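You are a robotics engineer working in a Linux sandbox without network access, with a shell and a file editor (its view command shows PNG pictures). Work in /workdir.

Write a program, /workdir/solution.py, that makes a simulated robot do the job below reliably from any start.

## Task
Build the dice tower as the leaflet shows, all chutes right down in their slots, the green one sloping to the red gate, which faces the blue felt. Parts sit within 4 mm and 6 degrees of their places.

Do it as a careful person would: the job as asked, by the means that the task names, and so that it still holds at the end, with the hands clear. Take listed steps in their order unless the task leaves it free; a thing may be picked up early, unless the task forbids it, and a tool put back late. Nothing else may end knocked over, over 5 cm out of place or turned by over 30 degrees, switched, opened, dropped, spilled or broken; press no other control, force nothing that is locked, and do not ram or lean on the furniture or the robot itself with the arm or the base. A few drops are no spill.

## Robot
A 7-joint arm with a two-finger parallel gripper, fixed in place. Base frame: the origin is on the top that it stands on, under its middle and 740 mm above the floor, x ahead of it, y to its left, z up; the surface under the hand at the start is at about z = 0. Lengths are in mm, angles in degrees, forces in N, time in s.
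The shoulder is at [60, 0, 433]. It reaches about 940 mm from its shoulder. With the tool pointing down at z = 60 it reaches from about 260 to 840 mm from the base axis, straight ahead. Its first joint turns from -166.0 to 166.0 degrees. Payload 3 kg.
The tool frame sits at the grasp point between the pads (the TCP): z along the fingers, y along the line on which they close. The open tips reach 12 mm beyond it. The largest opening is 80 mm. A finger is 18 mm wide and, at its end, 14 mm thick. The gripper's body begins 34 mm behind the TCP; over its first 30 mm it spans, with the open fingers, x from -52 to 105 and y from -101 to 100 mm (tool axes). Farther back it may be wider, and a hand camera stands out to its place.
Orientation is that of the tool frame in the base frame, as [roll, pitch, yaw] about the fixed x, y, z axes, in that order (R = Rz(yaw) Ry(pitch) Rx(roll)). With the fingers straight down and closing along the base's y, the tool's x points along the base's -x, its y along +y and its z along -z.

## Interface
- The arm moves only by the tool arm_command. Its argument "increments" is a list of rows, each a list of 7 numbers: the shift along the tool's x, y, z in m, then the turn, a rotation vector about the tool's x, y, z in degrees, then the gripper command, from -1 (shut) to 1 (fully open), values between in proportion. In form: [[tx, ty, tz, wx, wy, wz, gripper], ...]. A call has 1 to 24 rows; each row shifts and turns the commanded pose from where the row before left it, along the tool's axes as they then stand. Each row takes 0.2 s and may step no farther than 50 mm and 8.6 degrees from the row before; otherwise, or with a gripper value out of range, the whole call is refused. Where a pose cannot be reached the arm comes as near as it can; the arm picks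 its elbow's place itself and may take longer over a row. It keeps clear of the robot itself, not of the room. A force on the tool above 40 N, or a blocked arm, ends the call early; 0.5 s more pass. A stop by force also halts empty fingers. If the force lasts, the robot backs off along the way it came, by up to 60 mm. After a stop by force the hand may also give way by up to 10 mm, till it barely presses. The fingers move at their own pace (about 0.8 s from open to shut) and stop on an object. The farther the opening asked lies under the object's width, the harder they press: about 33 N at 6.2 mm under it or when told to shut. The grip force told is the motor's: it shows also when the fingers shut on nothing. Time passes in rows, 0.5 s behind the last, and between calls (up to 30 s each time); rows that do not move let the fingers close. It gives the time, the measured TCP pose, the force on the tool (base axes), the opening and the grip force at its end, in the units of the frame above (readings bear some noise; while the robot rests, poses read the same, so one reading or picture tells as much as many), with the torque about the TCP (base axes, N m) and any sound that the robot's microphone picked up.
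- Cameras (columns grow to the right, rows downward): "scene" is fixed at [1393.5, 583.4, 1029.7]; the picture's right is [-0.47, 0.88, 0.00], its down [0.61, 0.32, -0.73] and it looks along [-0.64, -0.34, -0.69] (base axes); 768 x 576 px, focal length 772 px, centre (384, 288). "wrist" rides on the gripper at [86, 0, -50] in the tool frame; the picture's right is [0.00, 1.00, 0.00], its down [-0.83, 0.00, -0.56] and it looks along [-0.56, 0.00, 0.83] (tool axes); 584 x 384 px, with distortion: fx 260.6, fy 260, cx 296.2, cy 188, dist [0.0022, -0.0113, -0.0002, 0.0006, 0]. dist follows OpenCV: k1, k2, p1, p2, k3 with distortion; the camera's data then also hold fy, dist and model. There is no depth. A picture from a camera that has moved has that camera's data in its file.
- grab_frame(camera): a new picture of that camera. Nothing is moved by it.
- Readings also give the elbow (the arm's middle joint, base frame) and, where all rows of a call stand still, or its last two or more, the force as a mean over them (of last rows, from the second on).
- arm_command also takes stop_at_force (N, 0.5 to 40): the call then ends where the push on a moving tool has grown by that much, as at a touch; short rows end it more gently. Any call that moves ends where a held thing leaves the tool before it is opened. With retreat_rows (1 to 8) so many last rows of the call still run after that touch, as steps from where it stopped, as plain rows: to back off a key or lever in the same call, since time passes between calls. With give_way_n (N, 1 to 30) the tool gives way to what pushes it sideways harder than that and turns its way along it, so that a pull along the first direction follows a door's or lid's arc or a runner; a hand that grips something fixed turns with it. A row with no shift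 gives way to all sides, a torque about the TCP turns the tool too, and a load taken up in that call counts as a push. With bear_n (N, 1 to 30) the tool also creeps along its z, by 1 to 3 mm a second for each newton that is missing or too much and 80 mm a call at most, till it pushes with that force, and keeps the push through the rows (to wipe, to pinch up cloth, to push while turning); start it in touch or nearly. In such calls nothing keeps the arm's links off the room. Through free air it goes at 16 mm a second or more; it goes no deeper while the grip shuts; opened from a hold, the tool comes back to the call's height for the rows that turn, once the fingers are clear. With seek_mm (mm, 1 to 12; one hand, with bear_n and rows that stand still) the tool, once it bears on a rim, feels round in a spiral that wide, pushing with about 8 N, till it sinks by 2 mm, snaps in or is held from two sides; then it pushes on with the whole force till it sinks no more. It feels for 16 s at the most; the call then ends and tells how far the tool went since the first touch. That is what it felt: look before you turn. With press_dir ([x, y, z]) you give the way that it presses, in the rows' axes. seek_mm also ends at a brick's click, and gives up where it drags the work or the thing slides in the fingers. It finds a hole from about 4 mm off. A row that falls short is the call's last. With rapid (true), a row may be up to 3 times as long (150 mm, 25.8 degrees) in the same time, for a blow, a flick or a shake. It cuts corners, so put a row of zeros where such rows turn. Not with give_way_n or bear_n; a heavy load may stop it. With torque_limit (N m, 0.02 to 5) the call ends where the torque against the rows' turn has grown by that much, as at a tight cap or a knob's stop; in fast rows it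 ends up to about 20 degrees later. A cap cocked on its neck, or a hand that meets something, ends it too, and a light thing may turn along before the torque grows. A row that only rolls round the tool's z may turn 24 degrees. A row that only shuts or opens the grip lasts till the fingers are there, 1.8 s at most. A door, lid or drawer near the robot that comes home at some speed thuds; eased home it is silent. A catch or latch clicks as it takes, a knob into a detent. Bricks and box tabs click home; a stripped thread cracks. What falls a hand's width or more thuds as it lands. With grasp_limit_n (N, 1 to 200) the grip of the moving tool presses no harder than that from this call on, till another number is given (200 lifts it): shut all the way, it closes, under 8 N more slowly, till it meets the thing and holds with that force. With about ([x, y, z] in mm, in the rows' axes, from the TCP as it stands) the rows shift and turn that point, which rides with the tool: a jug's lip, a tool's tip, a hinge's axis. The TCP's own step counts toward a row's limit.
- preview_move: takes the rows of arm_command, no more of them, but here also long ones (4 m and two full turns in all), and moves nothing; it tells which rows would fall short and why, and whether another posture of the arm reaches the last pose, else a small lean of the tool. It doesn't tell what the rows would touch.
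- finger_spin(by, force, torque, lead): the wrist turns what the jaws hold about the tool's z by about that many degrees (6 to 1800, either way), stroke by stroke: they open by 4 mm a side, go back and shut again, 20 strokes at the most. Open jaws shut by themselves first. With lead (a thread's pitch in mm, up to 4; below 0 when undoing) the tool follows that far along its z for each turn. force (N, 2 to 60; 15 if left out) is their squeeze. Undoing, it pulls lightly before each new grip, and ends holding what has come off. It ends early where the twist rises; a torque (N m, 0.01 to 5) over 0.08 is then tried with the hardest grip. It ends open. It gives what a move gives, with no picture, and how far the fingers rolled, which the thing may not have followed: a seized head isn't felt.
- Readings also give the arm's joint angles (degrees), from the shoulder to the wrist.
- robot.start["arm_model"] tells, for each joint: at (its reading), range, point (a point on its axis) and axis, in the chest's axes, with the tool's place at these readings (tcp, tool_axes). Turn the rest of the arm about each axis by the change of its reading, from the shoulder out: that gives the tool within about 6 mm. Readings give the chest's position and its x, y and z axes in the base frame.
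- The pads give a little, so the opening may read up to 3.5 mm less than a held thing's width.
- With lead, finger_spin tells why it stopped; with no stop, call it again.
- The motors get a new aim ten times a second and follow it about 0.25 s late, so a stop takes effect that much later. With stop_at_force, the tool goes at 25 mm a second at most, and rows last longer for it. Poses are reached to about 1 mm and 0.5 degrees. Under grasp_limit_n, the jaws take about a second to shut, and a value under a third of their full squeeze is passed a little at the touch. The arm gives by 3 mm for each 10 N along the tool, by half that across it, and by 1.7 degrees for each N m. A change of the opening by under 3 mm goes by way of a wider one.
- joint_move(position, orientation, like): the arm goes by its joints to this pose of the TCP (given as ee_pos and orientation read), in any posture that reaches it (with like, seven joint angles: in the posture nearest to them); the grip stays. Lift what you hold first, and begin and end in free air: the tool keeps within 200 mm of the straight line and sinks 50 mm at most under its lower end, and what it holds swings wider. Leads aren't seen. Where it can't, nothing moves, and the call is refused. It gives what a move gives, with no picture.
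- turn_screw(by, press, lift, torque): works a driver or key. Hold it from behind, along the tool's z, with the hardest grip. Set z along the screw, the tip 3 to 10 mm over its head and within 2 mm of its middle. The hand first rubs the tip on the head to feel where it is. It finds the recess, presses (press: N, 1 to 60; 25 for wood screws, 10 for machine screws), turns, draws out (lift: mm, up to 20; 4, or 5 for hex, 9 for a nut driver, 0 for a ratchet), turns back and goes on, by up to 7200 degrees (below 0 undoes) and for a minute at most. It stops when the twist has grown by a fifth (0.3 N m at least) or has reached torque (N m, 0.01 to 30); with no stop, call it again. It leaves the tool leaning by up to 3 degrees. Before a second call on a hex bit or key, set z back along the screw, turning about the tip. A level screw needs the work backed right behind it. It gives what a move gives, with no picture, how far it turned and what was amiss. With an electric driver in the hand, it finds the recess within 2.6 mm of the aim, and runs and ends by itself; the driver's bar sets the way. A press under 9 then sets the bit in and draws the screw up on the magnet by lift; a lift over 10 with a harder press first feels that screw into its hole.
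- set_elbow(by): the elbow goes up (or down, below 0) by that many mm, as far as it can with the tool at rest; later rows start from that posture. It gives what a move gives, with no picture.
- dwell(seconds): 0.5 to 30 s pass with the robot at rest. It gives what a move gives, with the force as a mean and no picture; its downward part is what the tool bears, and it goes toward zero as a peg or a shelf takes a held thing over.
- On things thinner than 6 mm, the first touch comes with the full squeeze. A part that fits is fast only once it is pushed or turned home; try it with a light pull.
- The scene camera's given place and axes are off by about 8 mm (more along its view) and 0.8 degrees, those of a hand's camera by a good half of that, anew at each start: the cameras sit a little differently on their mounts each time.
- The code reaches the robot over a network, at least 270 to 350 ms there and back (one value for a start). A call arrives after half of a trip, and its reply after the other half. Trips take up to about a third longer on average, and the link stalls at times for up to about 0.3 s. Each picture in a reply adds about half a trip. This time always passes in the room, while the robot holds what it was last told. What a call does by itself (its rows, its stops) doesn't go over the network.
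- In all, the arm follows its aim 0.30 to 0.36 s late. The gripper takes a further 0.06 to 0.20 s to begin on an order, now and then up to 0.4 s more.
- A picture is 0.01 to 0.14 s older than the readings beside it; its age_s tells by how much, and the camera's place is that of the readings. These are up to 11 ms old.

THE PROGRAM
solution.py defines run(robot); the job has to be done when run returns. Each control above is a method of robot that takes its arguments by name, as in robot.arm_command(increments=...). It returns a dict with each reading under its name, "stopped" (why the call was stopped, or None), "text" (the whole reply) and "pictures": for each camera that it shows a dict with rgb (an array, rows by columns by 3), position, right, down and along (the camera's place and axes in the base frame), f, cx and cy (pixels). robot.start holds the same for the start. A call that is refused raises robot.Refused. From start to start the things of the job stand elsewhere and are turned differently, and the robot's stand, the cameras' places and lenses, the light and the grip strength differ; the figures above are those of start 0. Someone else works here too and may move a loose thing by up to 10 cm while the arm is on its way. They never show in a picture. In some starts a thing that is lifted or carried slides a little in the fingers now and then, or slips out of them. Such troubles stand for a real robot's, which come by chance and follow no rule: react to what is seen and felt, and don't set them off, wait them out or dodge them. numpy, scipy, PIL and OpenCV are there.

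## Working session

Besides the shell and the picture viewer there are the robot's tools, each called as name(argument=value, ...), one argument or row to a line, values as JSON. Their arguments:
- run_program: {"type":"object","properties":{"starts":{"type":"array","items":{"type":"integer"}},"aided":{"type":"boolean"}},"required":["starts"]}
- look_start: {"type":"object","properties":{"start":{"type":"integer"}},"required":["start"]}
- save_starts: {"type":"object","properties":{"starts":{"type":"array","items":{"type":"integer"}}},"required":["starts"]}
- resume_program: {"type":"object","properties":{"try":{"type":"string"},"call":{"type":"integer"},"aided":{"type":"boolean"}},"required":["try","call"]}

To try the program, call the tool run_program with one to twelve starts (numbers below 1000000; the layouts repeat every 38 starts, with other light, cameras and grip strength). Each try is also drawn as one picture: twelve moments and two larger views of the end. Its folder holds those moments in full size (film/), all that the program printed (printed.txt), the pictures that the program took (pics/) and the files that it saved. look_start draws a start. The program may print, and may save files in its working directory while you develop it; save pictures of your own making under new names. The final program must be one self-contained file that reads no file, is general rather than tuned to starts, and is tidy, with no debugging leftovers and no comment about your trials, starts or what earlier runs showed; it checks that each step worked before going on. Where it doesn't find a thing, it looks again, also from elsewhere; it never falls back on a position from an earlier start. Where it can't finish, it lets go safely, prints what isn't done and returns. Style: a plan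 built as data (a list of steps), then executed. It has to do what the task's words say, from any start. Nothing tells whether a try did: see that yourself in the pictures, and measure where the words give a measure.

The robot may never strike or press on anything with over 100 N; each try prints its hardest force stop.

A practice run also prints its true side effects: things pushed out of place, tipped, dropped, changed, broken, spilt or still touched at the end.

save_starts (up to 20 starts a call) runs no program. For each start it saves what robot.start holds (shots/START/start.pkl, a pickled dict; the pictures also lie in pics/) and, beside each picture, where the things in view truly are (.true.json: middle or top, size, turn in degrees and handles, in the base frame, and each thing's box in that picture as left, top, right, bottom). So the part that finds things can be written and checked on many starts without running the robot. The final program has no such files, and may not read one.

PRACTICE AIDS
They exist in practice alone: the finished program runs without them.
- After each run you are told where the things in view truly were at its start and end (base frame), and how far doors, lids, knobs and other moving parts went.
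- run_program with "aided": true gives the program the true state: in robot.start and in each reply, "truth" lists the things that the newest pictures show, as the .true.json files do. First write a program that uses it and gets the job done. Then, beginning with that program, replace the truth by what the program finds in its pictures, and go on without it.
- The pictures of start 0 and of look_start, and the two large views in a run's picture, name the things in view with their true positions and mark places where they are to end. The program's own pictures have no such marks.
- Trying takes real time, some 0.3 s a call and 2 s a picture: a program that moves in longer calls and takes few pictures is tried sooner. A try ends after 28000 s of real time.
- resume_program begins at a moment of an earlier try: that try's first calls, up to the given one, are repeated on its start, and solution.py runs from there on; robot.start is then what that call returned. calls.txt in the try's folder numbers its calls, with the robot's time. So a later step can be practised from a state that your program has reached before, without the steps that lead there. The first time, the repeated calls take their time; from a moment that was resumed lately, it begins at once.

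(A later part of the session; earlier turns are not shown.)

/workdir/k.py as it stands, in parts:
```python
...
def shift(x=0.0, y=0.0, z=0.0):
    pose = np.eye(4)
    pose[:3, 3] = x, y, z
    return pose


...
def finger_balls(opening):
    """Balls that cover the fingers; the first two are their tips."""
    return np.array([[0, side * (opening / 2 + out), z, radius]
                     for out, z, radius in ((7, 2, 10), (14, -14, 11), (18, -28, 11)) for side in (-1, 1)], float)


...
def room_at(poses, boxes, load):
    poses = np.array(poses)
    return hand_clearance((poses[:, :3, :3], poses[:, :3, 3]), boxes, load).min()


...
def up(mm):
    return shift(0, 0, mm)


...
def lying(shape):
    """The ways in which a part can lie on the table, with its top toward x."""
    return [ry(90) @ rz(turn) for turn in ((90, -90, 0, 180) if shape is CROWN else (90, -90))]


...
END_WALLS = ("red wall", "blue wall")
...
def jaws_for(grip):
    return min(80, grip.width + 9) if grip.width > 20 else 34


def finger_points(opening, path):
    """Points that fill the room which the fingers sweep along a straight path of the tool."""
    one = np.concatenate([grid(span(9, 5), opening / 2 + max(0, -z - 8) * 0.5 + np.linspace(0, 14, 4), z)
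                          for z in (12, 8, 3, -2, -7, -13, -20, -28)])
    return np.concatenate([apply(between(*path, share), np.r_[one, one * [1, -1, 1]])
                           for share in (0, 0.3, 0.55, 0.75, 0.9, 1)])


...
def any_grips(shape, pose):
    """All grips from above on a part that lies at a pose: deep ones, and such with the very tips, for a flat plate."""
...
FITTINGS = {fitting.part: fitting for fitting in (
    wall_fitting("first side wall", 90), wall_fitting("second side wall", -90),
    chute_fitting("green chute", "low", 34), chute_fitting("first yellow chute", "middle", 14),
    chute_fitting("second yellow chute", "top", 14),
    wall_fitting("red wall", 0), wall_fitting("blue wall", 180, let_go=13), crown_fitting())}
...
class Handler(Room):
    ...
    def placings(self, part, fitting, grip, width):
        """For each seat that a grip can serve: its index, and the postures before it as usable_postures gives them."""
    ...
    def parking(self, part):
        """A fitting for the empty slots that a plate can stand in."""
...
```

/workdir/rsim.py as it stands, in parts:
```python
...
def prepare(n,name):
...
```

```bash
cd /workdir && cat src/c_plan.py src/b_kin.py src/a_geom.py
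```

```text
# ------------------------------------------------------------------------- motion planning

TABLE = (shift(0, 0, -500), np.array([3000.0, 3000, 500]))
STAND = [(shift(-30, 50, 50), np.array([175.0, 175, 50])), (shift(-160, 175, 800), np.array([45.0, 45, 800]))]
COLUMN = (shift(45, 0, 250), np.array([85.0, 75, 250]))
NO_LOAD = np.zeros((0, 4))


def finger_balls(opening):
    """Balls that cover the fingers; the first two are their tips."""
    return np.array([[0, side * (opening / 2 + out), z, radius]
                     for out, z, radius in ((7, 2, 10), (14, -14, 11), (18, -28, 11)) for side in (-1, 1)], float)


def hand_clearance(tool, boxes, load):
    """Least room between the surroundings and the hand with its load, for tool rotations and positions."""
    return box_clearance(place_balls(tool, np.r_[BALLS.tool, load]), boxes + [TABLE, COLUMN] + STAND)


def arm_clearance(links, boxes, load):
    """Least room between the arm's links and the surroundings, each other, the hand and its load."""
    shoulder, upper, elbow, fore, wrist = map(place_balls, links[:-1], BALLS)
    arm = np.hstack([upper, elbow, fore])
    return np.min([box_clearance(arm, boxes + [TABLE] + STAND), box_clearance(wrist, boxes + [TABLE, COLUMN] + STAND),
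                   ball_clearance(place_balls(links.tool, np.r_[BALLS.tool, load]), arm[:, :-2]) + 15,
                   ball_clearance(fore, shoulder), links.elbow[1][:, 2] - 330], 0)


def clearance(q, boxes, load):
    links = chain(q)
    return np.minimum(arm_clearance(links, boxes, load), hand_clearance(links.tool, boxes, load))


def room_at(poses, boxes, load):
    poses = np.array(poses)
    return hand_clearance((poses[:, :3, :3], poses[:, :3, 3]), boxes, load).min()


def subdivide(path, mm, degrees):
    """The poses along a path at steps no larger than those given, without the first."""
    out = []
    for a, b in zip(path, path[1:]):
        distance, angle = gap(a, b)
        count = max(1, int(np.ceil(max(distance / mm, angle / degrees))))
        out += [between(a, b, (i + 1) / count) for i in range(count)]
    return out


def rate(q, path, boxes, load):
    """How comfortably postures (n, 7) at a path's start get along it: 1 is easy, below 0 is not at all."""
    poses = [path[0]] + subdivide(path, 35, 10)
    ease = np.full(len(q), min(1.0, room_at(poses, boxes, load) / 6))
    for pose in poses:
        live = ease > 0
        if not live.any():
            break
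        q = q.copy()
        moved, arrived = track(q[live], pose)
        arrived &= np.abs(moved - q[live]).max(1) < 30
        q[live] = moved
        here = np.minimum((joint_room(moved) - 1) / 18, (arm_clearance(chain(moved), boxes, load) - 10) / 20)
        ease[live] = np.minimum(ease[live], np.where(arrived, here, -1))
    return ease


def worth(ease):
    """Ease counts for much where it is scarce, and for little where there is enough."""
    return np.minimum(ease, 0.5) + 0.15 * ease


def usable_postures(path, boxes, load, step=4.0):
    """The postures in which a path can be begun, with the ease of each and a cost for how twisted it is."""
    q = postures(path[0], step)
    q = q[np.abs(q[:, 4]) < 125]
    ease = rate(q, path, boxes, load)
    q, ease = q[ease > 0], ease[ease > 0]
    return q, ease, (q[:, 2] ** 2 + q[:, 4] ** 2) / 300 ** 2


def best_posture(paths, boxes, near, load, step=4.0):
    """Of some paths, the handiest one from a given posture: its worth, its index and the posture to begin it in."""
    options = [(-np.inf, None, None)]
    for index, path in enumerate(paths):
        q, ease, strain = usable_postures(path, boxes, load, step)
        options += zip(worth(ease) - strain - np.linalg.norm(q - near, axis=1) / 900, itertools.repeat(index), q)
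    return max(options, key=lambda option: option[0])


def stopovers(start, goal, count):
    """Postures that may serve on the way between two others: above either, and scattered in between."""
    rng = np.random.default_rng(count)
    ends = []
    for q in (start, goal):
        pose = tool_pose(q)
        inward = unit((SHOULDER - pose[:3, 3]) * [1, 1, 0]) * np.clip((np.hypot(*pose[:2, 3]) - 500) / 300, -0.5, 1)
        lifted = [q]
        for height in (40, 90, 150, 220):
            moved, arrived = track([lifted[-1]], shift(*height * (Z + inward)) @ pose)
            lifted.append(moved[0] if arrived[0] else lifted[-1])
        ends.append(np.array(lifted[1:]))
    a, b = (end[rng.integers(0, 4, count)] for end in ends)
    share = rng.uniform(0, 1, (count, 1))
    blend = a + (b - a) * share
    scattered = blend + rng.normal(0, 1, (count, 7)) * np.linspace(0, count / 4, count)[:, None]
    on_line = chain(a).tool[1] * (1 - share) + chain(b).tool[1] * share
    near_line, _ = track(blend, frame(chain(blend).tool[0], on_line + rng.normal(0, (70, 70, 30), (count, 3))))
    return np.concatenate([*ends, scattered, near_line])


def route(start, goal, boxes, load, margin, risk=None):
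    """Postures that lead from one posture to another by straight joint paths, or None.

    The tool's way is kept short; it counts for more where a function of its position gives a risk.
    """
    for count in (0, 60, 140)[bool(risk):]:
        nodes = stopovers(start, goal, count) if count else np.zeros((0, 7))
        nodes = np.r_[[start, goal], nodes[joint_room(nodes) > 3]]
        room = clearance(nodes, boxes, load)
        keep = (room > np.minimum(margin, room[:2].min() + 5)) | (np.arange(len(nodes)) < 2)
        nodes, allowed = nodes[keep], np.minimum(margin, room[keep] - 3)
        at = chain(nodes).tool[1]
        midway = chain(((nodes[:, None] + nodes) / 2).reshape(-1, 7)).tool[1].reshape(len(nodes), -1, 3)
        length = np.linalg.norm(midway - at, axis=2) * (1 + (risk(midway) + risk(at)) / 2 if risk else 1)
        cost = 0.5 + np.linalg.norm(nodes[:, None] - nodes, axis=2) / 150 + (length + length.T) / 200
        share, checked = np.linspace(0, 1, 40), set()
        for _ in range(400):
            total, before = dijkstra(cost, indices=1, return_predecessors=True)
            if np.isinf(total[0]):
                break
            way = [0]
            while way[-1] != 1:
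                way.append(before[way[-1]])
            for i, j in set(zip(way, way[1:])) - checked:
                need = np.minimum(margin, np.minimum(allowed[i] + 100 * share, allowed[j] + 100 * share[::-1]))
                if (clearance(nodes[i] + (nodes[j] - nodes[i]) * share[:, None], boxes, load) < need).any():
                    cost[i, j] = cost[j, i] = np.inf
                    break
                checked.add((i, j))
            else:
                return list(nodes[way[1:]])
    return None


def short_legs(start, goal):
    """Splits a straight joint path till the tool stays close to a straight line on each piece."""
    share = np.linspace(0, 1, 15)[:, None]
    at = chain(start + (goal - start) * share).tool[1]
    bow = np.linalg.norm(at - at[0] - (at[-1] - at[0]) * share, axis=1).max()
    if bow < 130 and at[:, 2].min() > min(at[0, 2], at[-1, 2]) - 25:
        return [goal]
    middle = (start + goal) / 2
    return short_legs(start, middle) + short_legs(middle, goal)


# ---------------------------------------------------------------------------------- the arm

SHOULDER = np.array([60.0, 0.0, 433.0])
UPPER_ARM = np.array([82.5, 0.0, 316.0])
FOREARM = np.array([-82.5, 0.0, 384.0])
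WRIST_TO_TCP = np.array([-88.0, 0.0, 207.0])
JOINT_AXES = (2, 1, 2, 1, 2, 1, 2)
LOW = np.array([-164.0, -99, -164, 27, -164, -33, -209])
HIGH = np.array([164.0, 99, 164, 174, 164, 179, 119])

Links = namedtuple("Links", "shoulder upper elbow fore wrist tool")

# Balls (x, y, z, radius) that cover the links, each in the frame of its link.
BALLS = Links(*(np.array(balls, float) for balls in (
    [[0, 70, 0, 65], [0, -70, 0, 65]],
    [[0, 0, 130, 66], [10, 0, 210, 66], [82, 55, 316, 62], [82, -55, 316, 62]],
    [[-60, 0, 70, 64], [-82, 0, 140, 60]],
    [[0, 40, -170, 50], [0, 78, -90, 42], [0, 75, 0, 54], [0, 0, 0, 56]],
    [[-88, 0, 35, 48], [-88, 0, -5, 50], [-88, 0, -45, 48], [-44, 0, 0, 50]],
    [[0, y, z, r] for y in range(-84, 85, 21) for z, r in ((-53, 19), (-75, 22), (-98, 24))]
    + [[-41, y, z, 13] for y in (-7, 7) for z in (-57, -77)]
    + [[92, 0, -66, 20], [65, 0, -85, 10], [42, 0, -93, 10], [0, 0, -137, 47],
       [-18, -68, -137, 26], [18, -68, -137, 26], [0, 75, -127, 14]])))


def chain(q):
    """Rotation and origin of each link for joint angles (n, 7)."""
    turns = [spin(axis, q[:, i]) for i, axis in enumerate(JOINT_AXES)]
    upper = turns[0] @ turns[1] @ turns[2]
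    fore = upper @ turns[3]
    wrist = fore @ turns[4] @ turns[5]
    shoulder_at = np.tile(SHOULDER, (len(q), 1))
    elbow_at = shoulder_at + upper @ UPPER_ARM
    wrist_at = elbow_at + fore @ FOREARM
    return Links((turns[0], shoulder_at), (upper, shoulder_at), (fore, elbow_at), (fore @ turns[4], wrist_at),
                 (wrist, wrist_at), (wrist @ turns[6], wrist_at + wrist @ WRIST_TO_TCP))


def tool_pose(q):
    rotation, position = chain(np.array([q], float)).tool
    return frame(rotation[0], position[0])


def postures(pose, step=4.0):
    """Joint angles (n, 7) that reach a tool pose, sampled along the last joint."""
    q7 = np.arange(LOW[6], HIGH[6], step)
    wrist = pose[:3, :3] @ spin(2, -q7)
    back = np.einsum("nji,nj->ni", wrist, SHOULDER - pose[:3, 3] + wrist @ WRIST_TO_TCP)
    a, b = np.linalg.norm(UPPER_ARM), np.linalg.norm(FOREARM)
    cosine = ((back ** 2).sum(1) - a * a - b * b) / (2 * a * b)
    bend = np.degrees(np.arctan2(UPPER_ARM[0], UPPER_ARM[2]) - np.arctan2(FOREARM[0], FOREARM[2]))
    q4 = bend + np.degrees(np.arccos(np.clip(cosine, -1, 1)))
    u = -FOREARM - spin(1, -q4) @ UPPER_ARM
    sine = -back[:, 1] / u[:, 0]
    keep = (np.abs(cosine) < 1) & (np.abs(sine) < 1)
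    q7, q4, wrist, back, u, sine = (v[keep] for v in (q7, q4, wrist, back, u, sine))
    found = []
    for q5 in (np.degrees(np.arcsin(sine)), wrap(180 - np.degrees(np.arcsin(sine)))):
        q6 = np.degrees(np.arctan2(u[:, 0] * np.cos(np.radians(q5)), u[:, 2]) - np.arctan2(back[:, 0], back[:, 2]))
        q6 = wrap(q6 - 73) + 73
        upper = wrist @ spin(1, -q6) @ spin(2, -q5) @ spin(1, -q4)
        q1 = np.degrees(np.arctan2(upper[:, 1, 2], upper[:, 0, 2]))
        q2 = np.degrees(np.arccos(np.clip(upper[:, 2, 2], -1, 1)))
        q3 = np.degrees(np.arctan2(upper[:, 2, 1], -upper[:, 2, 0]))
        found.append(np.stack([q1, q2, q3, q4, q5, q6, q7], 1))
        found.append(np.stack([wrap(q1 + 180), -q2, wrap(q3 + 180), q4, q5, q6, q7], 1))
    found = np.concatenate(found)
    return found[joint_room(found) > 0]


def joint_room(q):
    return np.minimum(q - LOW, HIGH - q).min(-1)


def track(q, pose, rounds=6):
    """Moves postures (n, 7) to a nearby tool pose, or one each, by the least joint motion; also tells which arrive."""
    q = np.array(q, float)
    for _ in range(rounds):
        rotation, at = np.broadcast_to(np.eye(3), (len(q), 3, 3)), np.broadcast_to(SHOULDER, (len(q), 3))
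        axes, points = [], []
        for i, axis in enumerate(JOINT_AXES):
            axes.append(rotation[:, :, axis])
            points.append(at)
            rotation = rotation @ spin(axis, q[:, i])
            at = at + rotation @ {2: UPPER_ARM, 3: FOREARM, 5: WRIST_TO_TCP}.get(i, np.zeros(3))
        axes, points = np.stack(axes, 2), np.stack(points, 2)
        jacobian = np.concatenate([np.cross(axes, at[:, :, None] - points, axis=1) / 300, axes], 1)
        miss = np.concatenate([(pose[..., :3, 3] - at) / 300,
                               Rotation.from_matrix(pose[..., :3, :3] @ rotation.transpose(0, 2, 1)).as_rotvec()], 1)
        if np.abs(miss).max() < 1e-3:
            break
        gain = np.linalg.solve(jacobian @ jacobian.transpose(0, 2, 1) + 1e-4 * np.eye(6), miss[..., None])
        q += np.clip(np.degrees((jacobian.transpose(0, 2, 1) @ gain)[..., 0]), -20, 20)
    return q, np.abs(miss).max(1) < 4e-3


def place_balls(link, balls):
    """Balls (k, 4) of a link at each of its places: (n, k, 4)."""
    rotation, at = link
    centres = np.einsum("nij,kj->nki", rotation, balls[:, :3]) + at[:, None]
    return np.dstack([centres, np.broadcast_to(balls[:, 3], centres.shape[:2])])


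def ball_clearance(first, second):
    """Least distance between two sets of balls (n, k, 4)."""
    apart = np.linalg.norm(first[:, :, None, :3] - second[:, None, :, :3], axis=3)
    return (apart - first[:, :, None, 3] - second[:, None, :, 3]).min((1, 2))


def box_clearance(balls, boxes):
    """Least distance of balls (n, k, 4) from boxes, each a pose and half sizes."""
    least = np.full(len(balls), 500.0)
    for pose, half in boxes:
        beyond = np.abs((balls[..., :3] - pose[:3, 3]) @ pose[:3, :3]) - half
        distance = np.linalg.norm(np.maximum(beyond, 0), axis=2) + np.minimum(beyond.max(2), 0)
        least = np.minimum(least, (distance - balls[..., 3]).min(1))
    return least


"""Builds the dice tower: side walls, three chutes, end walls, crown.

Lengths are in mm, angles in degrees, forces in N. Poses are 4 x 4 matrices in the base frame.
"""
import contextlib
import copy
import itertools
from collections import namedtuple

import cv2
import numpy as np
from scipy.optimize import least_squares
from scipy.sparse.csgraph import dijkstra
from scipy.spatial.transform import Rotation

# ------------------------------------------------------------------------------------ poses

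X, Y, Z = np.eye(3)


def shift(x=0.0, y=0.0, z=0.0):
    pose = np.eye(4)
    pose[:3, 3] = x, y, z
    return pose


def spin(axis, angle):
    """Rotation matrices about a coordinate axis (0, 1 or 2), for any array of angles."""
    angle = np.radians(angle)
    out = np.zeros(np.shape(angle) + (3, 3))
    i, j = (axis + 1) % 3, (axis + 2) % 3
    out[..., axis, axis] = 1
    out[..., i, i] = out[..., j, j] = np.cos(angle)
    out[..., j, i] = np.sin(angle)
    out[..., i, j] = -np.sin(angle)
    return out


def frame(rotation, position=(0, 0, 0)):
    """The pose of a rotation and a position; either may be many."""
    pose = np.zeros(np.broadcast_shapes(np.shape(rotation)[:-2], np.shape(position)[:-1]) + (4, 4))
    pose[..., :3, :3], pose[..., :3, 3], pose[..., 3, 3] = rotation, position, 1
    return pose


def rx(angle):
    return frame(spin(0, angle))


def ry(angle):
    return frame(spin(1, angle))


def rz(angle):
    return frame(spin(2, angle))


def inv(pose):
    return frame(pose[:3, :3].T, -pose[:3, :3].T @ pose[:3, 3])


def apply(pose, points):
    return np.asarray(points, float) @ pose[:3, :3].T + pose[:3, 3]


def twist(vector):
    """The pose of a shift (first three numbers) and a rotation vector (last three)."""
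    return frame(Rotation.from_rotvec(vector[..., 3:], degrees=True).as_matrix(), vector[..., :3])


def untwist(pose):
    return np.r_[pose[:3, 3], Rotation.from_matrix(pose[:3, :3]).as_rotvec(degrees=True)]


def gap(a, b):
    """Distance and angle between two poses."""
    d = untwist(inv(a) @ b)
    return np.linalg.norm(d[:3]), np.linalg.norm(d[3:])


def between(a, b, share):
    return a @ twist(untwist(inv(a) @ b) * share)


def heading(vector):
    return np.degrees(np.arctan2(vector[1], vector[0]))


def level(pose, height=0.0):
    """The nearest pose that stands upright at a height."""
    return shift(*pose[:2, 3], height) @ rz(heading(pose[:3, 0]))


def wrap(angle):
    return (angle + 180) % 360 - 180


def unit(vector):
    return vector / np.maximum(np.linalg.norm(vector, axis=-1, keepdims=True), 1e-9)
```

```bash
cd /workdir && python3 final.py; ls runs/028_start207 runs/028_start207/pics | head -60; cat runs/028_start207/printed.txt; sed -n 255,330p runs/028_start207/calls.txt | cut -c1-260
```

```text
2108 lines; longest 131
runs/028_start207:
calls.txt
film
film.png
pics
printed.txt
solution.py

runs/028_start207/pics:
000_scene.json
000_scene.png
000_wrist.json
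000_wrist.png
005_scene.json
005_scene.png
009_wrist.json
009_wrist.png
013_wrist.json
013_wrist.png
016_wrist.json
016_wrist.png
020_wrist.json
020_wrist.png
024_wrist.json
024_wrist.png
028_wrist.json
028_wrist.png
032_wrist.json
032_wrist.png
037_wrist.json
037_wrist.png
041_wrist.json
041_wrist.png
050_wrist.json
050_wrist.png
058_wrist.json
058_wrist.png
062_wrist.json
062_wrist.png
068_wrist.json
068_wrist.png
073_wrist.json
073_wrist.png
084_wrist.json
084_wrist.png
088_wrist.json
088_wrist.png
095_wrist.json
095_wrist.png
102_wrist.json
102_wrist.png
106_wrist.json
106_wrist.png
113_wrist.json
113_wrist.png
118_wrist.json
118_wrist.png
127_wrist.json
127_wrist.png
132_wrist.json
Trying to stand the blue wall: the blue wall has slipped out.
Trying to stand the blue wall: the arm was stopped (the held thing left the tool; the commanded pose is now the measured one).
Trying to stand the blue wall: the blue wall does not go in.
Trying to stand the blue wall: the blue wall does not go in.
Trying to stand the blue wall: the blue wall does not go in.
Trying to stand the blue wall: the blue wall does not go in.
Trying to stand the blue wall: the blue wall does not go in.
Not done: stand the blue wall, put on the crown.
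255 567.6 s joint_move
256 569.5 s joint_move
257 571.1 s joint_move
258 572.5 s dwell
259 572.9 s grab_frame
260 574.5 s dwell
261 575.6 s joint_move
262 577.0 s dwell
263 579.6 s joint_move
264 581.0 s dwell
265 581.3 s grab_frame
266 584.6 s joint_move
267 586.0 s dwell
268 586.4 s grab_frame
269 592.0 s joint_move
270 593.4 s dwell
271 593.8 s grab_frame
272 596.0 s joint_move
273 598.1 s joint_move
274 599.5 s dwell
275 599.9 s grab_frame
276 602.7 s joint_move
277 605.7 s joint_move
278 607.1 s dwell
279 607.5 s grab_frame
280 626.2 s joint_move
281 630.5 s joint_move
282 631.8 s dwell
283 634.5 s arm_command
284 634.9 s grab_frame
285 637.7 s arm_command
286 642.2 s arm_command
287 643.8 s arm_command
288 646.1 s arm_command
289 646.5 s grab_frame
290 649.1 s arm_command
291 651.4 s arm_command
292 651.8 s grab_frame
293 664.7 s joint_move
294 667.1 s joint_move
295 670.2 s joint_move
296 671.5 s dwell
297 671.9 s grab_frame
298 678.0 s arm_command
299 679.3 s arm_command
300 679.6 s grab_frame
301 682.8 s arm_command
302 685.5 s arm_command
303 689.5 s arm_command
304 693.8 s arm_command
305 697.1 s arm_command
306 700.9 s arm_command
307 704.6 s arm_command
308 708.3 s arm_command
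309 711.8 s arm_command
310 715.7 s arm_command
311 719.7 s arm_command
312 723.7 s arm_command
313 727.0 s arm_command
314 730.6 s arm_command
315 733.9 s arm_command
316 738.2 s arm_command
317 742.7 s arm_command
318 746.9 s arm_command
319 750.4 s arm_command
320 754.2 s arm_command
321 757.9 s arm_command
322 762.4 s arm_command
323 767.4 s arm_command
324 771.7 s arm_command
325 775.3 s arm_command
326 779.1 s arm_command
327 782.4 s arm_command
328 787.0 s arm_command
329 790.4 s arm_command
330 795.2 s arm_command
```

```bash
cd /workdir && ls runs/028_start207/pics | grep png | tail -32 | tr '\n' ' '; cat pv.py; python3 pv.py 028_start207 284 289 292 297 300
```

```text
250_wrist.png 255_wrist.png 260_wrist.png 263_wrist.png 266_wrist.png 270_wrist.png 279_wrist.png 282_wrist.png 288_wrist.png 294_wrist.png 297_wrist.png 304_wrist.png 310_wrist.png 313_wrist.png 316_wrist.png 320_wrist.png 325_wrist.png 330_wrist.png 336_wrist.png 339_wrist.png 345_wrist.png 348_wrist.png 468_wrist.png 471_wrist.png 591_wrist.png 594_wrist.png 711_wrist.png 714_wrist.png 826_wrist.png 829_wrist.png 945_wrist.png 948_wrist.png """pv.py run n n n : tiles of raw pictures"""
import sys,glob,cv2,numpy as np
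d=glob.glob(f'/workdir/runs/{sys.argv[1]}*')[0]; ims=[]
for n in sys.argv[2:]:
    f=glob.glob(f'{d}/pics/{int(n):03d}_*.png')[0]; im=cv2.imread(f)
    im=(255*(im/255)**.75).astype(np.uint8)
    im=im[::-1,::-1].copy() if 'wrist' in f else cv2.resize(im,(584,384))
    cv2.putText(im,n,(5,25),0,.8,(0,255,255),2); ims.append(im)
c=2 if len(ims)<=4 else 3
ims+=[np.zeros_like(ims[0])]*(-len(ims)%c)
cv2.imwrite('/workdir/v/a.jpg',np.vstack([np.hstack(ims[i:i+c]) for i in range(0,len(ims),c)]))Traceback (most recent call last):
  File "/workdir/pv.py", line 5, in <module>
    f=glob.glob(f'{d}/pics/{int(n):03d}_*.png')[0]; im=cv2.imread(f)
      ~~~~~~~~~~~~~~~~~~~~~~~~~~~~~~~~~~~~~~~~~^^^
IndexError: list index out of range
```

View /workdir/v/a.jpg

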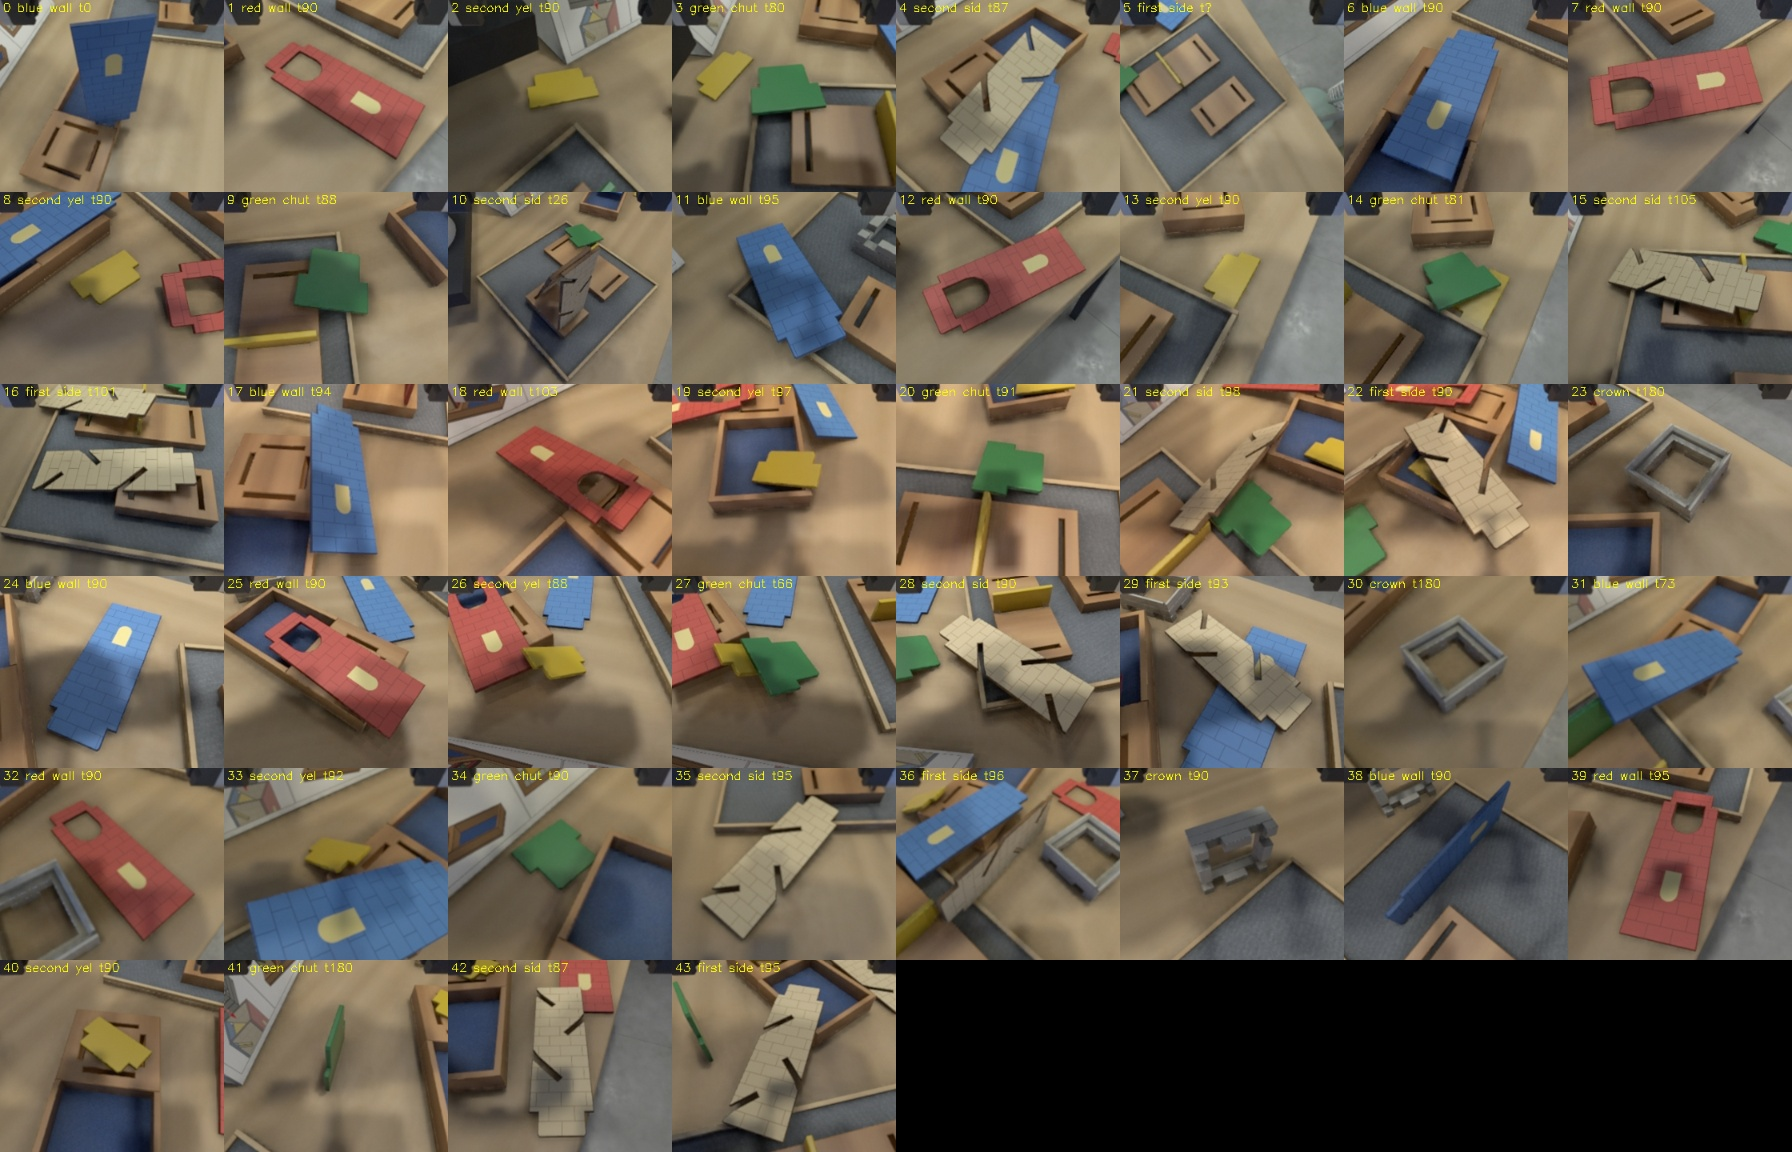

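```bash
cd /workdir && python3 pv.py 028_start207 325 330 336 339 345 348
```

```text
(no output)
```

View /workdir/v/a.jpg

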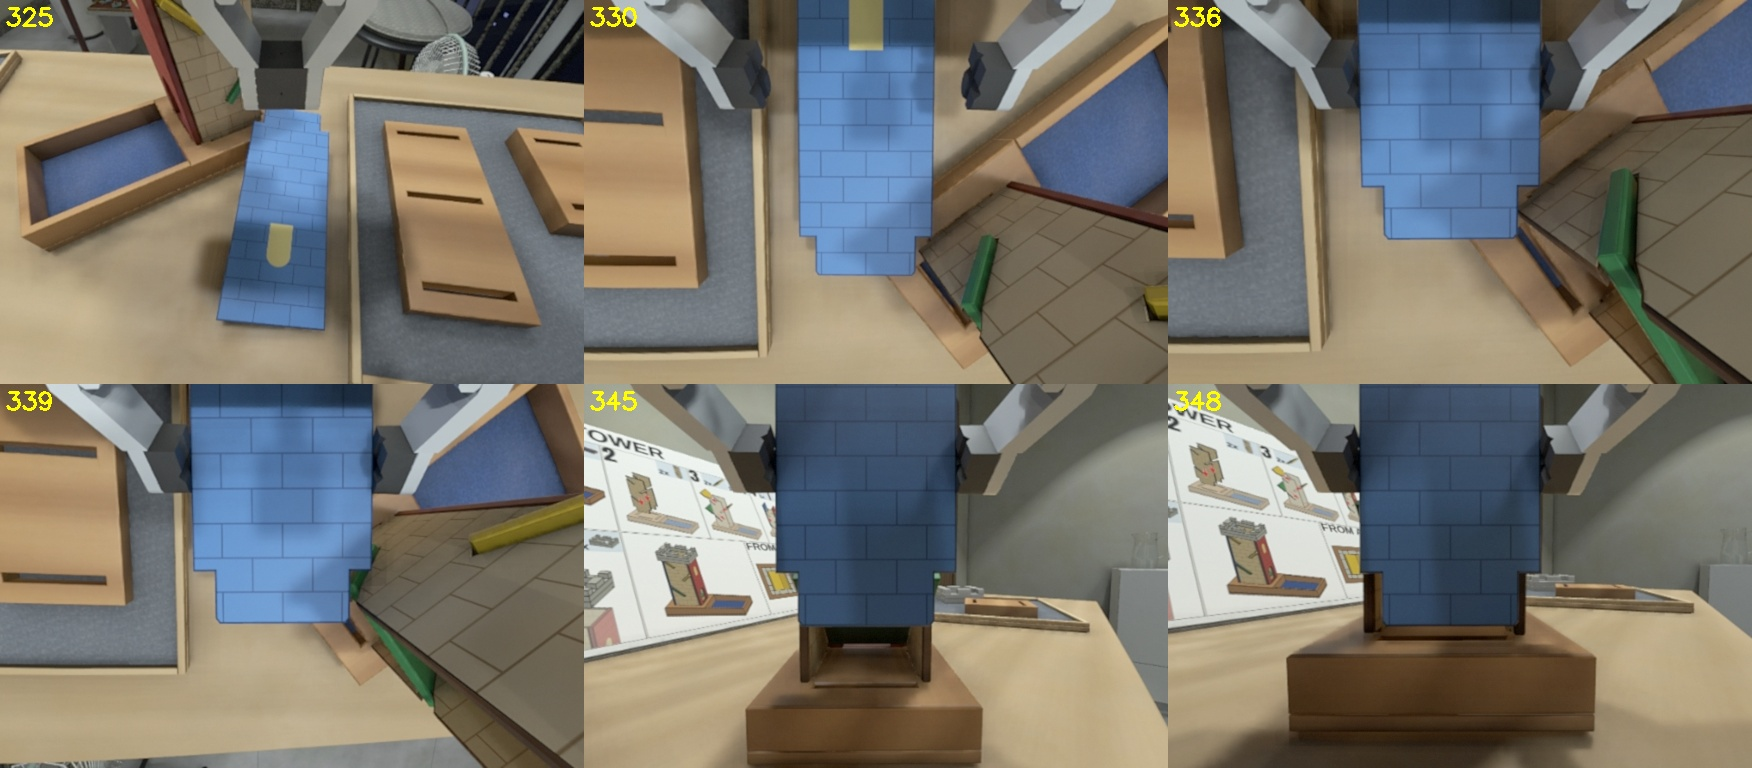

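```bash
cd /workdir && cat rep2.py; python3 rep2.py 027 | cut -c1-220 | head -150
```

```text
"""rescue report"""
import sys,glob,re
for d in sorted(glob.glob(f'/workdir/runs/{sys.argv[1]}*'),key=lambda d:int(re.findall(r'start(\d+)',d)[0])):
    s=int(re.findall(r'start(\d+)',d)[0]); out=[]; on=False; feels=0
    for l in open(d+'/trace.txt'):
        l=l.rstrip(); w=l.split()
        if len(w)<2: continue
        c=w[0]
        if '====' in l:
            if on and w[3]!=step: on=False; out.append('DONE')
            step=w[3]
        if 'TESTDROP' in l or 'left the tool' in l and 'STOP' in l or 'slipped out' in l: on=True; out.append(f'\n   {c} step {step} '+' '.join(w[2:6]))
        if not on: 
            if 'TROUBLE' in l: out.append('\n   other '+l[:90])
            continue
        if '] feel' in l: feels+=1; continue
        if feels>1: out.append(f'feels{feels}')
        feels=0
        if w[1]=='seek': out.append('s'+re.findall(r'\d\.\d\d',l)[0])
        elif w[1]=='inspect': out.append('I'+re.sub(r' +',' ',l.split('inspect ')[1]))
        elif w[1]=='grip': out.append('-' if 'None' in l else 'G'+l.split(']')[2].split('[')[0].strip().replace(' ','/'))
        elif w[1]=='closed': out.append('c'+w[2])
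        elif w[1]=='touched': out.append('touch')
        elif w[1]=='put': out.append('TOWER' if w[3]=='True' else 'RACK' if float(w[4]) else 'UP' if abs(float(w[-1][:-1] or w[-2]))>.9 else 'LYING')
        elif 'TROUBLE' in l and 'test drop' not in l: out.append(c+'!'+l.split("('")[-1][:50])
    print(s,f'(L{s%38})',' '.join(out),'\n   =>',open(d+'/printed.txt').read().strip().split('\n')[-1][:60])
100 (L24) 
   [125] step 6 TESTDROP green chute [616.38 s1.00 s1.00 I0.73 [602.16 -48.93 0.84] [ 0.01 -1. 0.01] - - G74.00/0.39 touch c72.70 LYING s1.00 I0.76 [529.16 295.23 2.16] [-0. -1. 0.] - G74.00/0.24 c73.00 UP G5/0.51 c4.60 
   [255] step 7 TESTDROP first yellow chute s0.80 s0.88 I0.69 [329.24 64.58 16.55] [-0.03 1. 0.01] G74.00/0.20 [278]!the fingers met something at the first yellow chut s0.88 I0.69 [329.05 64.4 16.33] [ 0.01 -1. -0.01] G7
   => The dice tower is built.
101 (L25) 
   [162] step 7 TESTDROP first yellow chute s0.86 s0.95 I0.70 [682.41 276.11 19.71] [-0.19 0.98 0.01] - - G41.90/0.45 c40.30 LYING s1.00 I0.73 [420.7 295.14 2.34] [ 0.02 1. -0.01] G74.00/-0.02 touch c73.00 
   [232] step 7 arm_command stopped in row [232]!the arm was stopped (stopped in row 24: the held t s0.94 s0.94 I0.69 [804.65 399.09 28.37] [ 0. 1. -0.01] - - - [248]!there is no grip on the first yellow chute as it l s0
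   => Not done: slide in the middle chute, slide in the top chute,
102 (L26) 
   [120] step 6 TESTDROP green chute [347.96 s0.93 s1.00 I0.80 [377.04 102.77 2.3 ] [-0.01 1. -0.01] - - G68.90/0.33 touch c66.70 LYING s1.00 I0.82 [363.3 156.47 1.6 ] [ 0.02 1. -0.02] - - G68.90/0.44 [175]!the green chu
   [406] step 11 TESTDROP crown [480.93 229.71 s0.85 s0.81 I0.63 [562.7 334.37 22.79] [ 0.11 0.08 -0.99] - - - [424]!there is no grip on the crown as it lies') s0.76 I0.65 [562.77 334.15 22.93] [ 0.12 0.08 -0.99] - - - [
   => Not done: put on the crown.
103 (L27) 
   [99] step 4 TESTDROP second side wall s0.99 s0.99 I0.77 [476.55 302.41 19.3 ] [-0.02 0.98 -0.19] - G56.00/0.34 c54.80 LYING s0.96 I0.84 [479.61 237.43 2.31] [0. 1. 0.] - G56.00/0.35 c54.90 RACK G5/0.54 c4.50 DONE 
   [362] step 10 TESTDROP blue wall [459.37 s0.99 s0.99 I0.76 [372.67 389.98 9.61] [ 0.05 -1. 0.07] - G66.00/0.47 touch c65.10 RACK G5/0.46 c4.40 DONE 
   => The dice tower is built.
104 (L28) 
   [221] step 8 TESTDROP second yellow chute s1.00 s0.96 I0.78 [ 89.05 703.04 2.15] [0. 1. 0.] - - G74.00/0.39 c72.90 LYING s0.95 I0.77 [305.99 626.51 1.92] [ 0.02 1. -0.01] G74.00/0.25 touch c73.30 RACK G5/0.43 c4.50 DO
   [391] step 10 TESTDROP blue wall [131.64 s0.84 s0.88 I0.84 [ 69.2 607.93 30.19] [-0.69 -0.72 0.07] - - - [410]!there is no grip on the blue wall as it lies') s0.77 I0.45 [ 49.82 581.26 84.66] [0.18 0.09 0.98] s0.80 s0
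   => Not done: stand the blue wall, put on the crown.
105 (L29) 
   [199] step 8 TESTDROP second yellow chute s0.74 s0.96 I0.88 [533.31 14.09 10.78] [ 0. -1. -0.02] - - - [218]!there is no grip on the second yellow chute as it  s0.98 I0.88 [533.29 14.24 10.57] [ 0. -1. -0.02] - - - [2
   => Not done: slide in the top chute, stand the red gate wall, s
106 (L30) 
   [102] step 4 TESTDROP second side wall s0.92 s0.93 I0.67 [667.54 428.08 16.81] [-0. -1. 0.] - G56.00/0.36 c55.10 RACK G5/0.53 c4.90 DONE 
   [280] step 8 TESTDROP second yellow chute s0.98 s0.92 I0.60 [664.81 497.76 2.27] [-0.02 1. -0.01] - - G41.90/0.34 touch c40.10 LYING s0.97 I0.72 [477.66 278.28 2.19] [ 0. -1. -0.02] G74.00/0.22 touch c72.90 RACK G5/0.
   => The dice tower is built.
107 (L31) 
   [103] step 4 TESTDROP second side wall s0.96 s0.96 I0.83 [741.59 373.33 26.06] [ 0.14 -0.97 0.2 ] - - - [119]!there is no grip on the second side wall as it lie s0.95 I0.82 [741.86 373.37 25.6 ] [ 0.13 -0.97 0.2 ] - -
   => Not done: stand the second side wall, keep the base to hand,
108 (L32) 
   [122] step 6 joint_move the held thing [122]!the arm was stopped (the held thing left the tool; s1.00 s1.00 I0.82 [377.35 116.84 9.4 ] [ 0. 0.98 -0.22] - G74.00/0.16 c72.70 UP G5/0.45 c4.30 DONE 
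   [296] step 9 TESTDROP red wall [788.34 s0.97 s0.97 I0.78 [702.05 199.62 16.24] [ 0.01 0.99 -0.16] - - G66.00/0.06 c64.80 LYING s0.99 I0.82 [303.68 128.46 2.81] [-0. 1. -0.] G66.00/0.24 touch c64.70 TOWER DONE 
   [396] step 10 arm_command stopped in row [396]!the arm was stopped (stopped in row 1: the held th s0.88 s0.82 I0.74 [717.11 322.89 112.21] [-0. -0. -1.] - - - [414]!there is no grip on the blue wall as it lies') s0.92
   [485] step 11 TESTDROP crown [594.98 243.32 s0.98 s0.82 I0.12 [848.36 139.74 68.45] [ 0.19 0.37 -0.91] s0.80 s0.73 I0.12 [898.04 150.93 15.67] [ 0.11 -0.11 0.99] s0.80 s0.76 I0.11 [ 583.89 -190.08 82.59] [-0.73 -0.44 
   => RuntimeError: dev time limit
109 (L33) 
   [143] step 6 TESTDROP green chute [491.6 s1.00 s1.00 I0.82 [604.25 9.54 2.58] [-0. 1. -0.] G74.00/0.18 touch c73.00 RACK G5/0.35 c4.50 DONE 
   [375] step 11 TESTDROP crown [697.52 393.55 s0.81 s0.71 I0.24 [878.4 66.79 85.39] [-0.64 -0.53 0.55] s0.72 s0.70 I0.09 [797.2 28.07 27.06] [ 0.16 0.33 -0.93] s0.79 s0.71 I0.12 [ 670.29 -140.4 32.46] [ 0.16 -0.68 -0.71
   => The dice tower is built.
110 (L34) 
   [54] step 3 TESTDROP first side wall s0.94 s0.91 I0.80 [658.33 342.4 35.92] [0.37 0.87 0.33] - G56.00/0.42 c55.30 RACK G5/0.53 c4.90 DONE 
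   [277] step 8 TESTDROP second yellow chute s0.96 s0.91 I0.73 [641.59 271.4 1.73] [-0.01 -1. 0.03] G74.00/-0.28 c72.90 RACK G5/0.53 c4.50 DONE 
   => The dice tower is built.
111 (L35) 
   [53] step 3 TESTDROP first side wall s0.74 s0.82 I0.82 [385.99 89.81 105.34] [ 0. -0.43 0.9 ] G56.00/0.54 c55.40 TOWER DONE 
   other [322] TROUBLE Trouble('the crown has moved') 
   other [333] TROUBLE Trouble('the crown does not stand ready') 
   other [343] TROUBLE OutOfReach('there is no grip on the crown as it lies') 
   other [353] TROUBLE OutOfReach('there is no grip on the crown as it lies') 
   other [363] TROUBLE OutOfReach('there is no grip on the crown as it lies') 
   other [373] TROUBLE OutOfReach('there is no grip on the crown as it lies') 
   other [383] TROUBLE OutOfReach('there is no grip on the crown as it lies') 
   => Not done: put on the crown.
```

```bash
cd /workdir && cat sim.py; cat st.py; cat dset.py | head -40
```

```text
"""offline: the whole plan with a fake robot and perfect vision; reports the motion"""
import k
from ease import *
class Fake:
    class Refused(Exception): pass
    def __init__(s,n):
        s.start=pickle.load(open(f'shots/{n}/start.pkl','rb')); s.q=np.array(s.start['joint angles']); s.w=80; s.log=[]; s.B=None; s.n=n
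        a=L[n]['a']; F=rz(a); lf=apply(inv(F),L[n]['leaflet'][:3,3]); ch=apply(inv(F),L[n]['chute tray'][:3,3])
        s.walls=[(F@shift(0,lf[1]+280+2000),np.full(3,2000.)),(F@shift(ch[0]-470-2000),np.full(3,2000.))]; s.wall=999; s.F=F; s.front=lf[1]-520; s.over=-999; s.jr=999; s.ys=[]
    def reply(s):
        p=tool_pose(s.q); s.chk(s.q[None])
        return {'ee_pos':p[:3,3],'orientation':Rotation.from_matrix(p[:3,:3]).as_euler('xyz',degrees=True),'joint angles':s.q,'grip_width':s.w,'stopped':None}
    def chk(s,q):
        links=chain(q); tool=links.tool
        for l,b in zip(links,BALLS): s.wall=min(s.wall,box_clearance(place_balls(l,b),s.walls).min())
        if any(t.held for t in s.B.things.values()): s.over=max(s.over,(s.front-apply(inv(s.F),tool[1])[:,1]).max())
        s.jr=min(s.jr,joint_room(q).min())
    def arm_command(s,increments,**kw):
        p=tool_pose(s.q)
        for r in increments:
            p=p@twist(np.r_[np.array(r[:3])*1000,r[3:6]]); s.q=track([s.q],p,20)[0][0]; s.w=max((r[6]+1)*40,s.thick); s.chk(s.q[None])
        return s.reply()
    def joint_move(s,position,orientation,like):
        q=s.q+(np.array(like)-s.q)*np.linspace(0,1,30)[:,None]; s.chk(q); at=chain(q).tool[1]
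        if s.B.in_hand(): s.ys+=list(zip(apply(inv(s.F),at)[1:,1]-s.front,np.linalg.norm(np.diff(at,axis=0),axis=1)))
        s.log.append((any(t.held for t in s.B.things.values()),np.linalg.norm(np.diff(at,axis=0),axis=1).sum(),at[:,2].max(),np.abs(q[-1]-q[0]).max(),q[-1])); s.q=np.array(like); return s.reply()
    def dwell(s,seconds): return s.reply()
class P: pass
class Sim(Builder):
    def picture(s,*a):
        p=P(); p.tool=s.hand.pose; p.white=0; return p
    def measure(s,*a,**kw): return True
    def locate(s,name): s.overview(apply(s.things[name].pose,s.things[name].shape.middle)); return []
    def spot_crown(s,*a): return True
    def check_hold(s,*a): pass
    def press_home(s,*a): s.leave()
    def check_crown(s,*a): s.leave()
    def feel_in(s,part,f,place,error): s.hand.move(place@up(f.let_go)@inv(part.pose))
k.fit=lambda *a,**kw: Fit(.9,1,0,0)
k.best_fit=lambda pics,thing,poses,*a,**kw: (poses[0],.9)
k.calibrate=lambda *a: [1]
notes=[]
k.trace=lambda *a: notes.append(a) if a[0] in('reach','slide base') else None
for n in map(int,sys.argv[1:] if __name__=='__main__' else []):
    R_=Fake(n); B=setup(n,Sim,R_); R_.B=B; R_.thick=5; t0=time.time(); notes.clear()
    rng=np.random.default_rng(n)
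    B.hand.hop(np.r_[heading(B.tower[:3,3]-SHOULDER),RAISED]); B.margin=25.; out=''
    for st in PLAN[1:]:
        R_.thick=11 if 'crown' in st.title else 5; R_.log.clear()
        try: st.action(B,*st.arguments)
        except Trouble as e: out+=f' !!{st.title}: {e}'; break
        c=[l for l in R_.log if l[0]]
        if c: out+=' |%d %4.0f z%3.0f j%3.0f'%(len(c),sum(l[1] for l in c),max(l[2] for l in c),sum(l[3] for l in c))
        elif R_.log: out+=' |(%d)'%len(R_.log)
    print('%2d'%n,'wall %3.0f over %4.0f jr %2.0f near %4.0f %4.0f'%(R_.wall,R_.over,R_.jr,sum(l for y,l in R_.ys if y<110),sum(l for y,l in R_.ys if y<160)),out,'%.0fs'%(time.time()-t0),[(a[1][[0,1,5]].round().tolist() if a[0]!='reach' else round(float(a[1]),2)) for a in notes],flush=True)
"""offline Builder from a checkpoint / picture state"""
from show import *
np.set_printoptions(precision=2,suppress=True,linewidth=200)
class Dummy:
    class Refused(Exception): pass
    def __init__(s,q,w):
        p=tool_pose(q); s.start={'ee_pos':p[:3,3],'orientation':Rotation.from_matrix(p[:3,:3]).as_euler('xyz',degrees=True),'joint angles':q,'grip_width':w}
def state(run,step,pic):
    d=rundir(run); ck=pickle.load(open(f'{d}/ck{step}.pkl','rb')); x=pickle.load(open(f'{d}/p{pic:03d}.pkl','rb'))
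    B=Builder(Dummy(x['q'],x['opening'])); B.__dict__.update(ck['d'])
    for n,(pose,held) in x['things'].items(): B.things[n].pose,B.things[n].held=pose,held
    return B
from show import *
def drops(prefix='024'):
    out=[]
    for d in sorted(glob.glob(f'/workdir/runs/{prefix}_*')):
        try: f=open(d+'/drops.pkl','rb')
        except FileNotFoundError: continue
        while True:
            try: out.append(dict(pickle.load(f),d=d))
            except EOFError: break
    return out
if __name__=='__main__':
    ims=[]
    for i,r in enumerate(drops()):
        p=getpic(r['d'],(r['close']+r['over'])[1 if len(r['close'])>1 else 0])
        im=(255*(p.rgb[:,:,::-1]/255)**.75).astype(np.uint8)[::-1,::-1][90:330,150:430].copy()
        cv2.putText(im,f"{i} {r['name'][:10]} t{r['truth']['tilt'] if r['truth'] else '?'}",(3,14),0,.5,(0,255,255),1); ims.append(cv2.resize(im,(224,192)))
    tile(ims,cols=8)
```

```bash
cd /workdir && python3 dev.py >/dev/null && python3 final.py && cat > t_right.py <<'EOF'
from rsim import *
def best(B,part,berth):
    out=0; n=0
    for st in lying(part.shape)[:1]:
        pose=up(2.35)@st
        for g in any_grips(part.shape,st):
            at=pose@g.pose
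            if g.pose[2,2]<-.45 and finger_points(jaws_for(g)+1,[pose@g.hover,at])[:,2].min()>-2.7 and room_at([shift(600)@at],[],finger_balls(jaws_for(g))[2:])>2:
                n+=1
                out=max([out]+[e.max(initial=0) for _,_,e,_ in B.placings(part,berth,g.pose,g.width)])
                if out>.6: return out
    return out if n else -1
for n in map(int,sys.argv[1:]):
    B=prepare(n,'red wall'); o=''
    for name in END_WALLS:
        part=B.things[name]
        if name=='blue wall':
            B.things['red wall'].pose=B.tower@FITTINGS['red wall'].seats[0]; B.built.append('red wall'); B.slots[name]=part.pose; part.pose=None; B.racked.discard(name)
        tower=FITTINGS[name]._replace(grips=(),let_go=0.); own=B.parking(part); ch=own._replace(seats=B.parking(B.things['green chute']).seats)
        o+=f' | {name[:3]} '+' '.join('%.2f'%best(B,part,b) for b in (tower,own,ch))
    print(n,o,flush=True)
EOF
(timeout 550 python3 t_right.py $(seq 0 2 37) > o1.txt 2>&1 &) ; timeout 550 python3 t_right.py $(seq 1 2 37) > o2.txt 2>&1; sleep 5; sort -n o1.txt o2.txt
```

```text
2108 lines; longest 131
0  | red 1.00 1.00 1.00 | blu 0.96 1.00 1.00
1  | red 1.00 1.00 1.00 | blu 1.00 1.00 1.00
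2  | red 1.00 1.00 1.00 | blu 1.00 1.00 1.00
3  | red 1.00 1.00 1.00 | blu 1.00 1.00 1.00
4  | red 1.00 1.00 1.00 | blu 1.00 1.00 1.00
5  | red 1.00 1.00 1.00 | blu 0.49 1.00 1.00
6  | red 1.00 1.00 1.00 | blu 1.00 1.00 1.00
7  | red 0.97 1.00 1.00 | blu 1.00 1.00 1.00
8  | red 1.00 1.00 1.00 | blu 1.00 1.00 1.00
9  | red 1.00 1.00 1.00 | blu 0.90 1.00 1.00
10  | red 1.00 1.00 1.00 | blu 1.00 1.00 1.00
11  | red 1.00 1.00 1.00 | blu 0.46 1.00 1.00
12  | red 1.00 1.00 1.00 | blu 1.00 1.00 1.00
13  | red 1.00 1.00 1.00 | blu 1.00 1.00 1.00
14  | red 1.00 1.00 1.00 | blu 1.00 1.00 1.00
15  | red 1.00 1.00 1.00 | blu 0.78 0.82 1.00
16  | red 1.00 1.00 1.00 | blu 1.00 0.76 1.00
17  | red 1.00 1.00 1.00 | blu 1.00 1.00 1.00
18  | red 1.00 1.00 1.00 | blu 1.00 1.00 1.00
19  | red 1.00 1.00 1.00 | blu 1.00 1.00 1.00
20  | red 1.00 1.00 1.00 | blu 1.00 1.00 1.00
21  | red 1.00 1.00 1.00 | blu 1.00 1.00 1.00
22  | red 1.00 1.00 1.00 | blu 0.93 1.00 1.00
23  | red 1.00 1.00 1.00 | blu 1.00 1.00 1.00
24  | red 1.00 1.00 1.00 | blu 1.00 1.00 1.00
25  | red 1.00 1.00 1.00 | blu 0.50 1.00 1.00
26  | red 1.00 1.00 1.00 | blu 1.00 1.00 1.00
27  | red 1.00 1.00 0.93 | blu 0.87 1.00 0.93
28  | red 1.00 0.94 1.00 | blu 1.00 0.78 1.00
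29  | red 1.00 1.00 1.00 | blu 1.00 1.00 1.00
30  | red 1.00 1.00 1.00 | blu 1.00 1.00 1.00
31  | red 1.00 1.00 1.00 | blu 0.96 1.00 1.00
32  | red 1.00 1.00 1.00 | blu 0.89 1.00 1.00
33  | red 1.00 1.00 1.00 | blu 1.00 0.81 1.00
34  | red 0.72 1.00 1.00 | blu 1.00 1.00 1.00
35  | red 1.00 1.00 1.00 | blu 0.90 1.00 1.00
36  | red 1.00 1.00 1.00 | blu 1.00 1.00 1.00
37  | red 1.00 1.00 1.00 | blu 1.00 1.00 1.00
```

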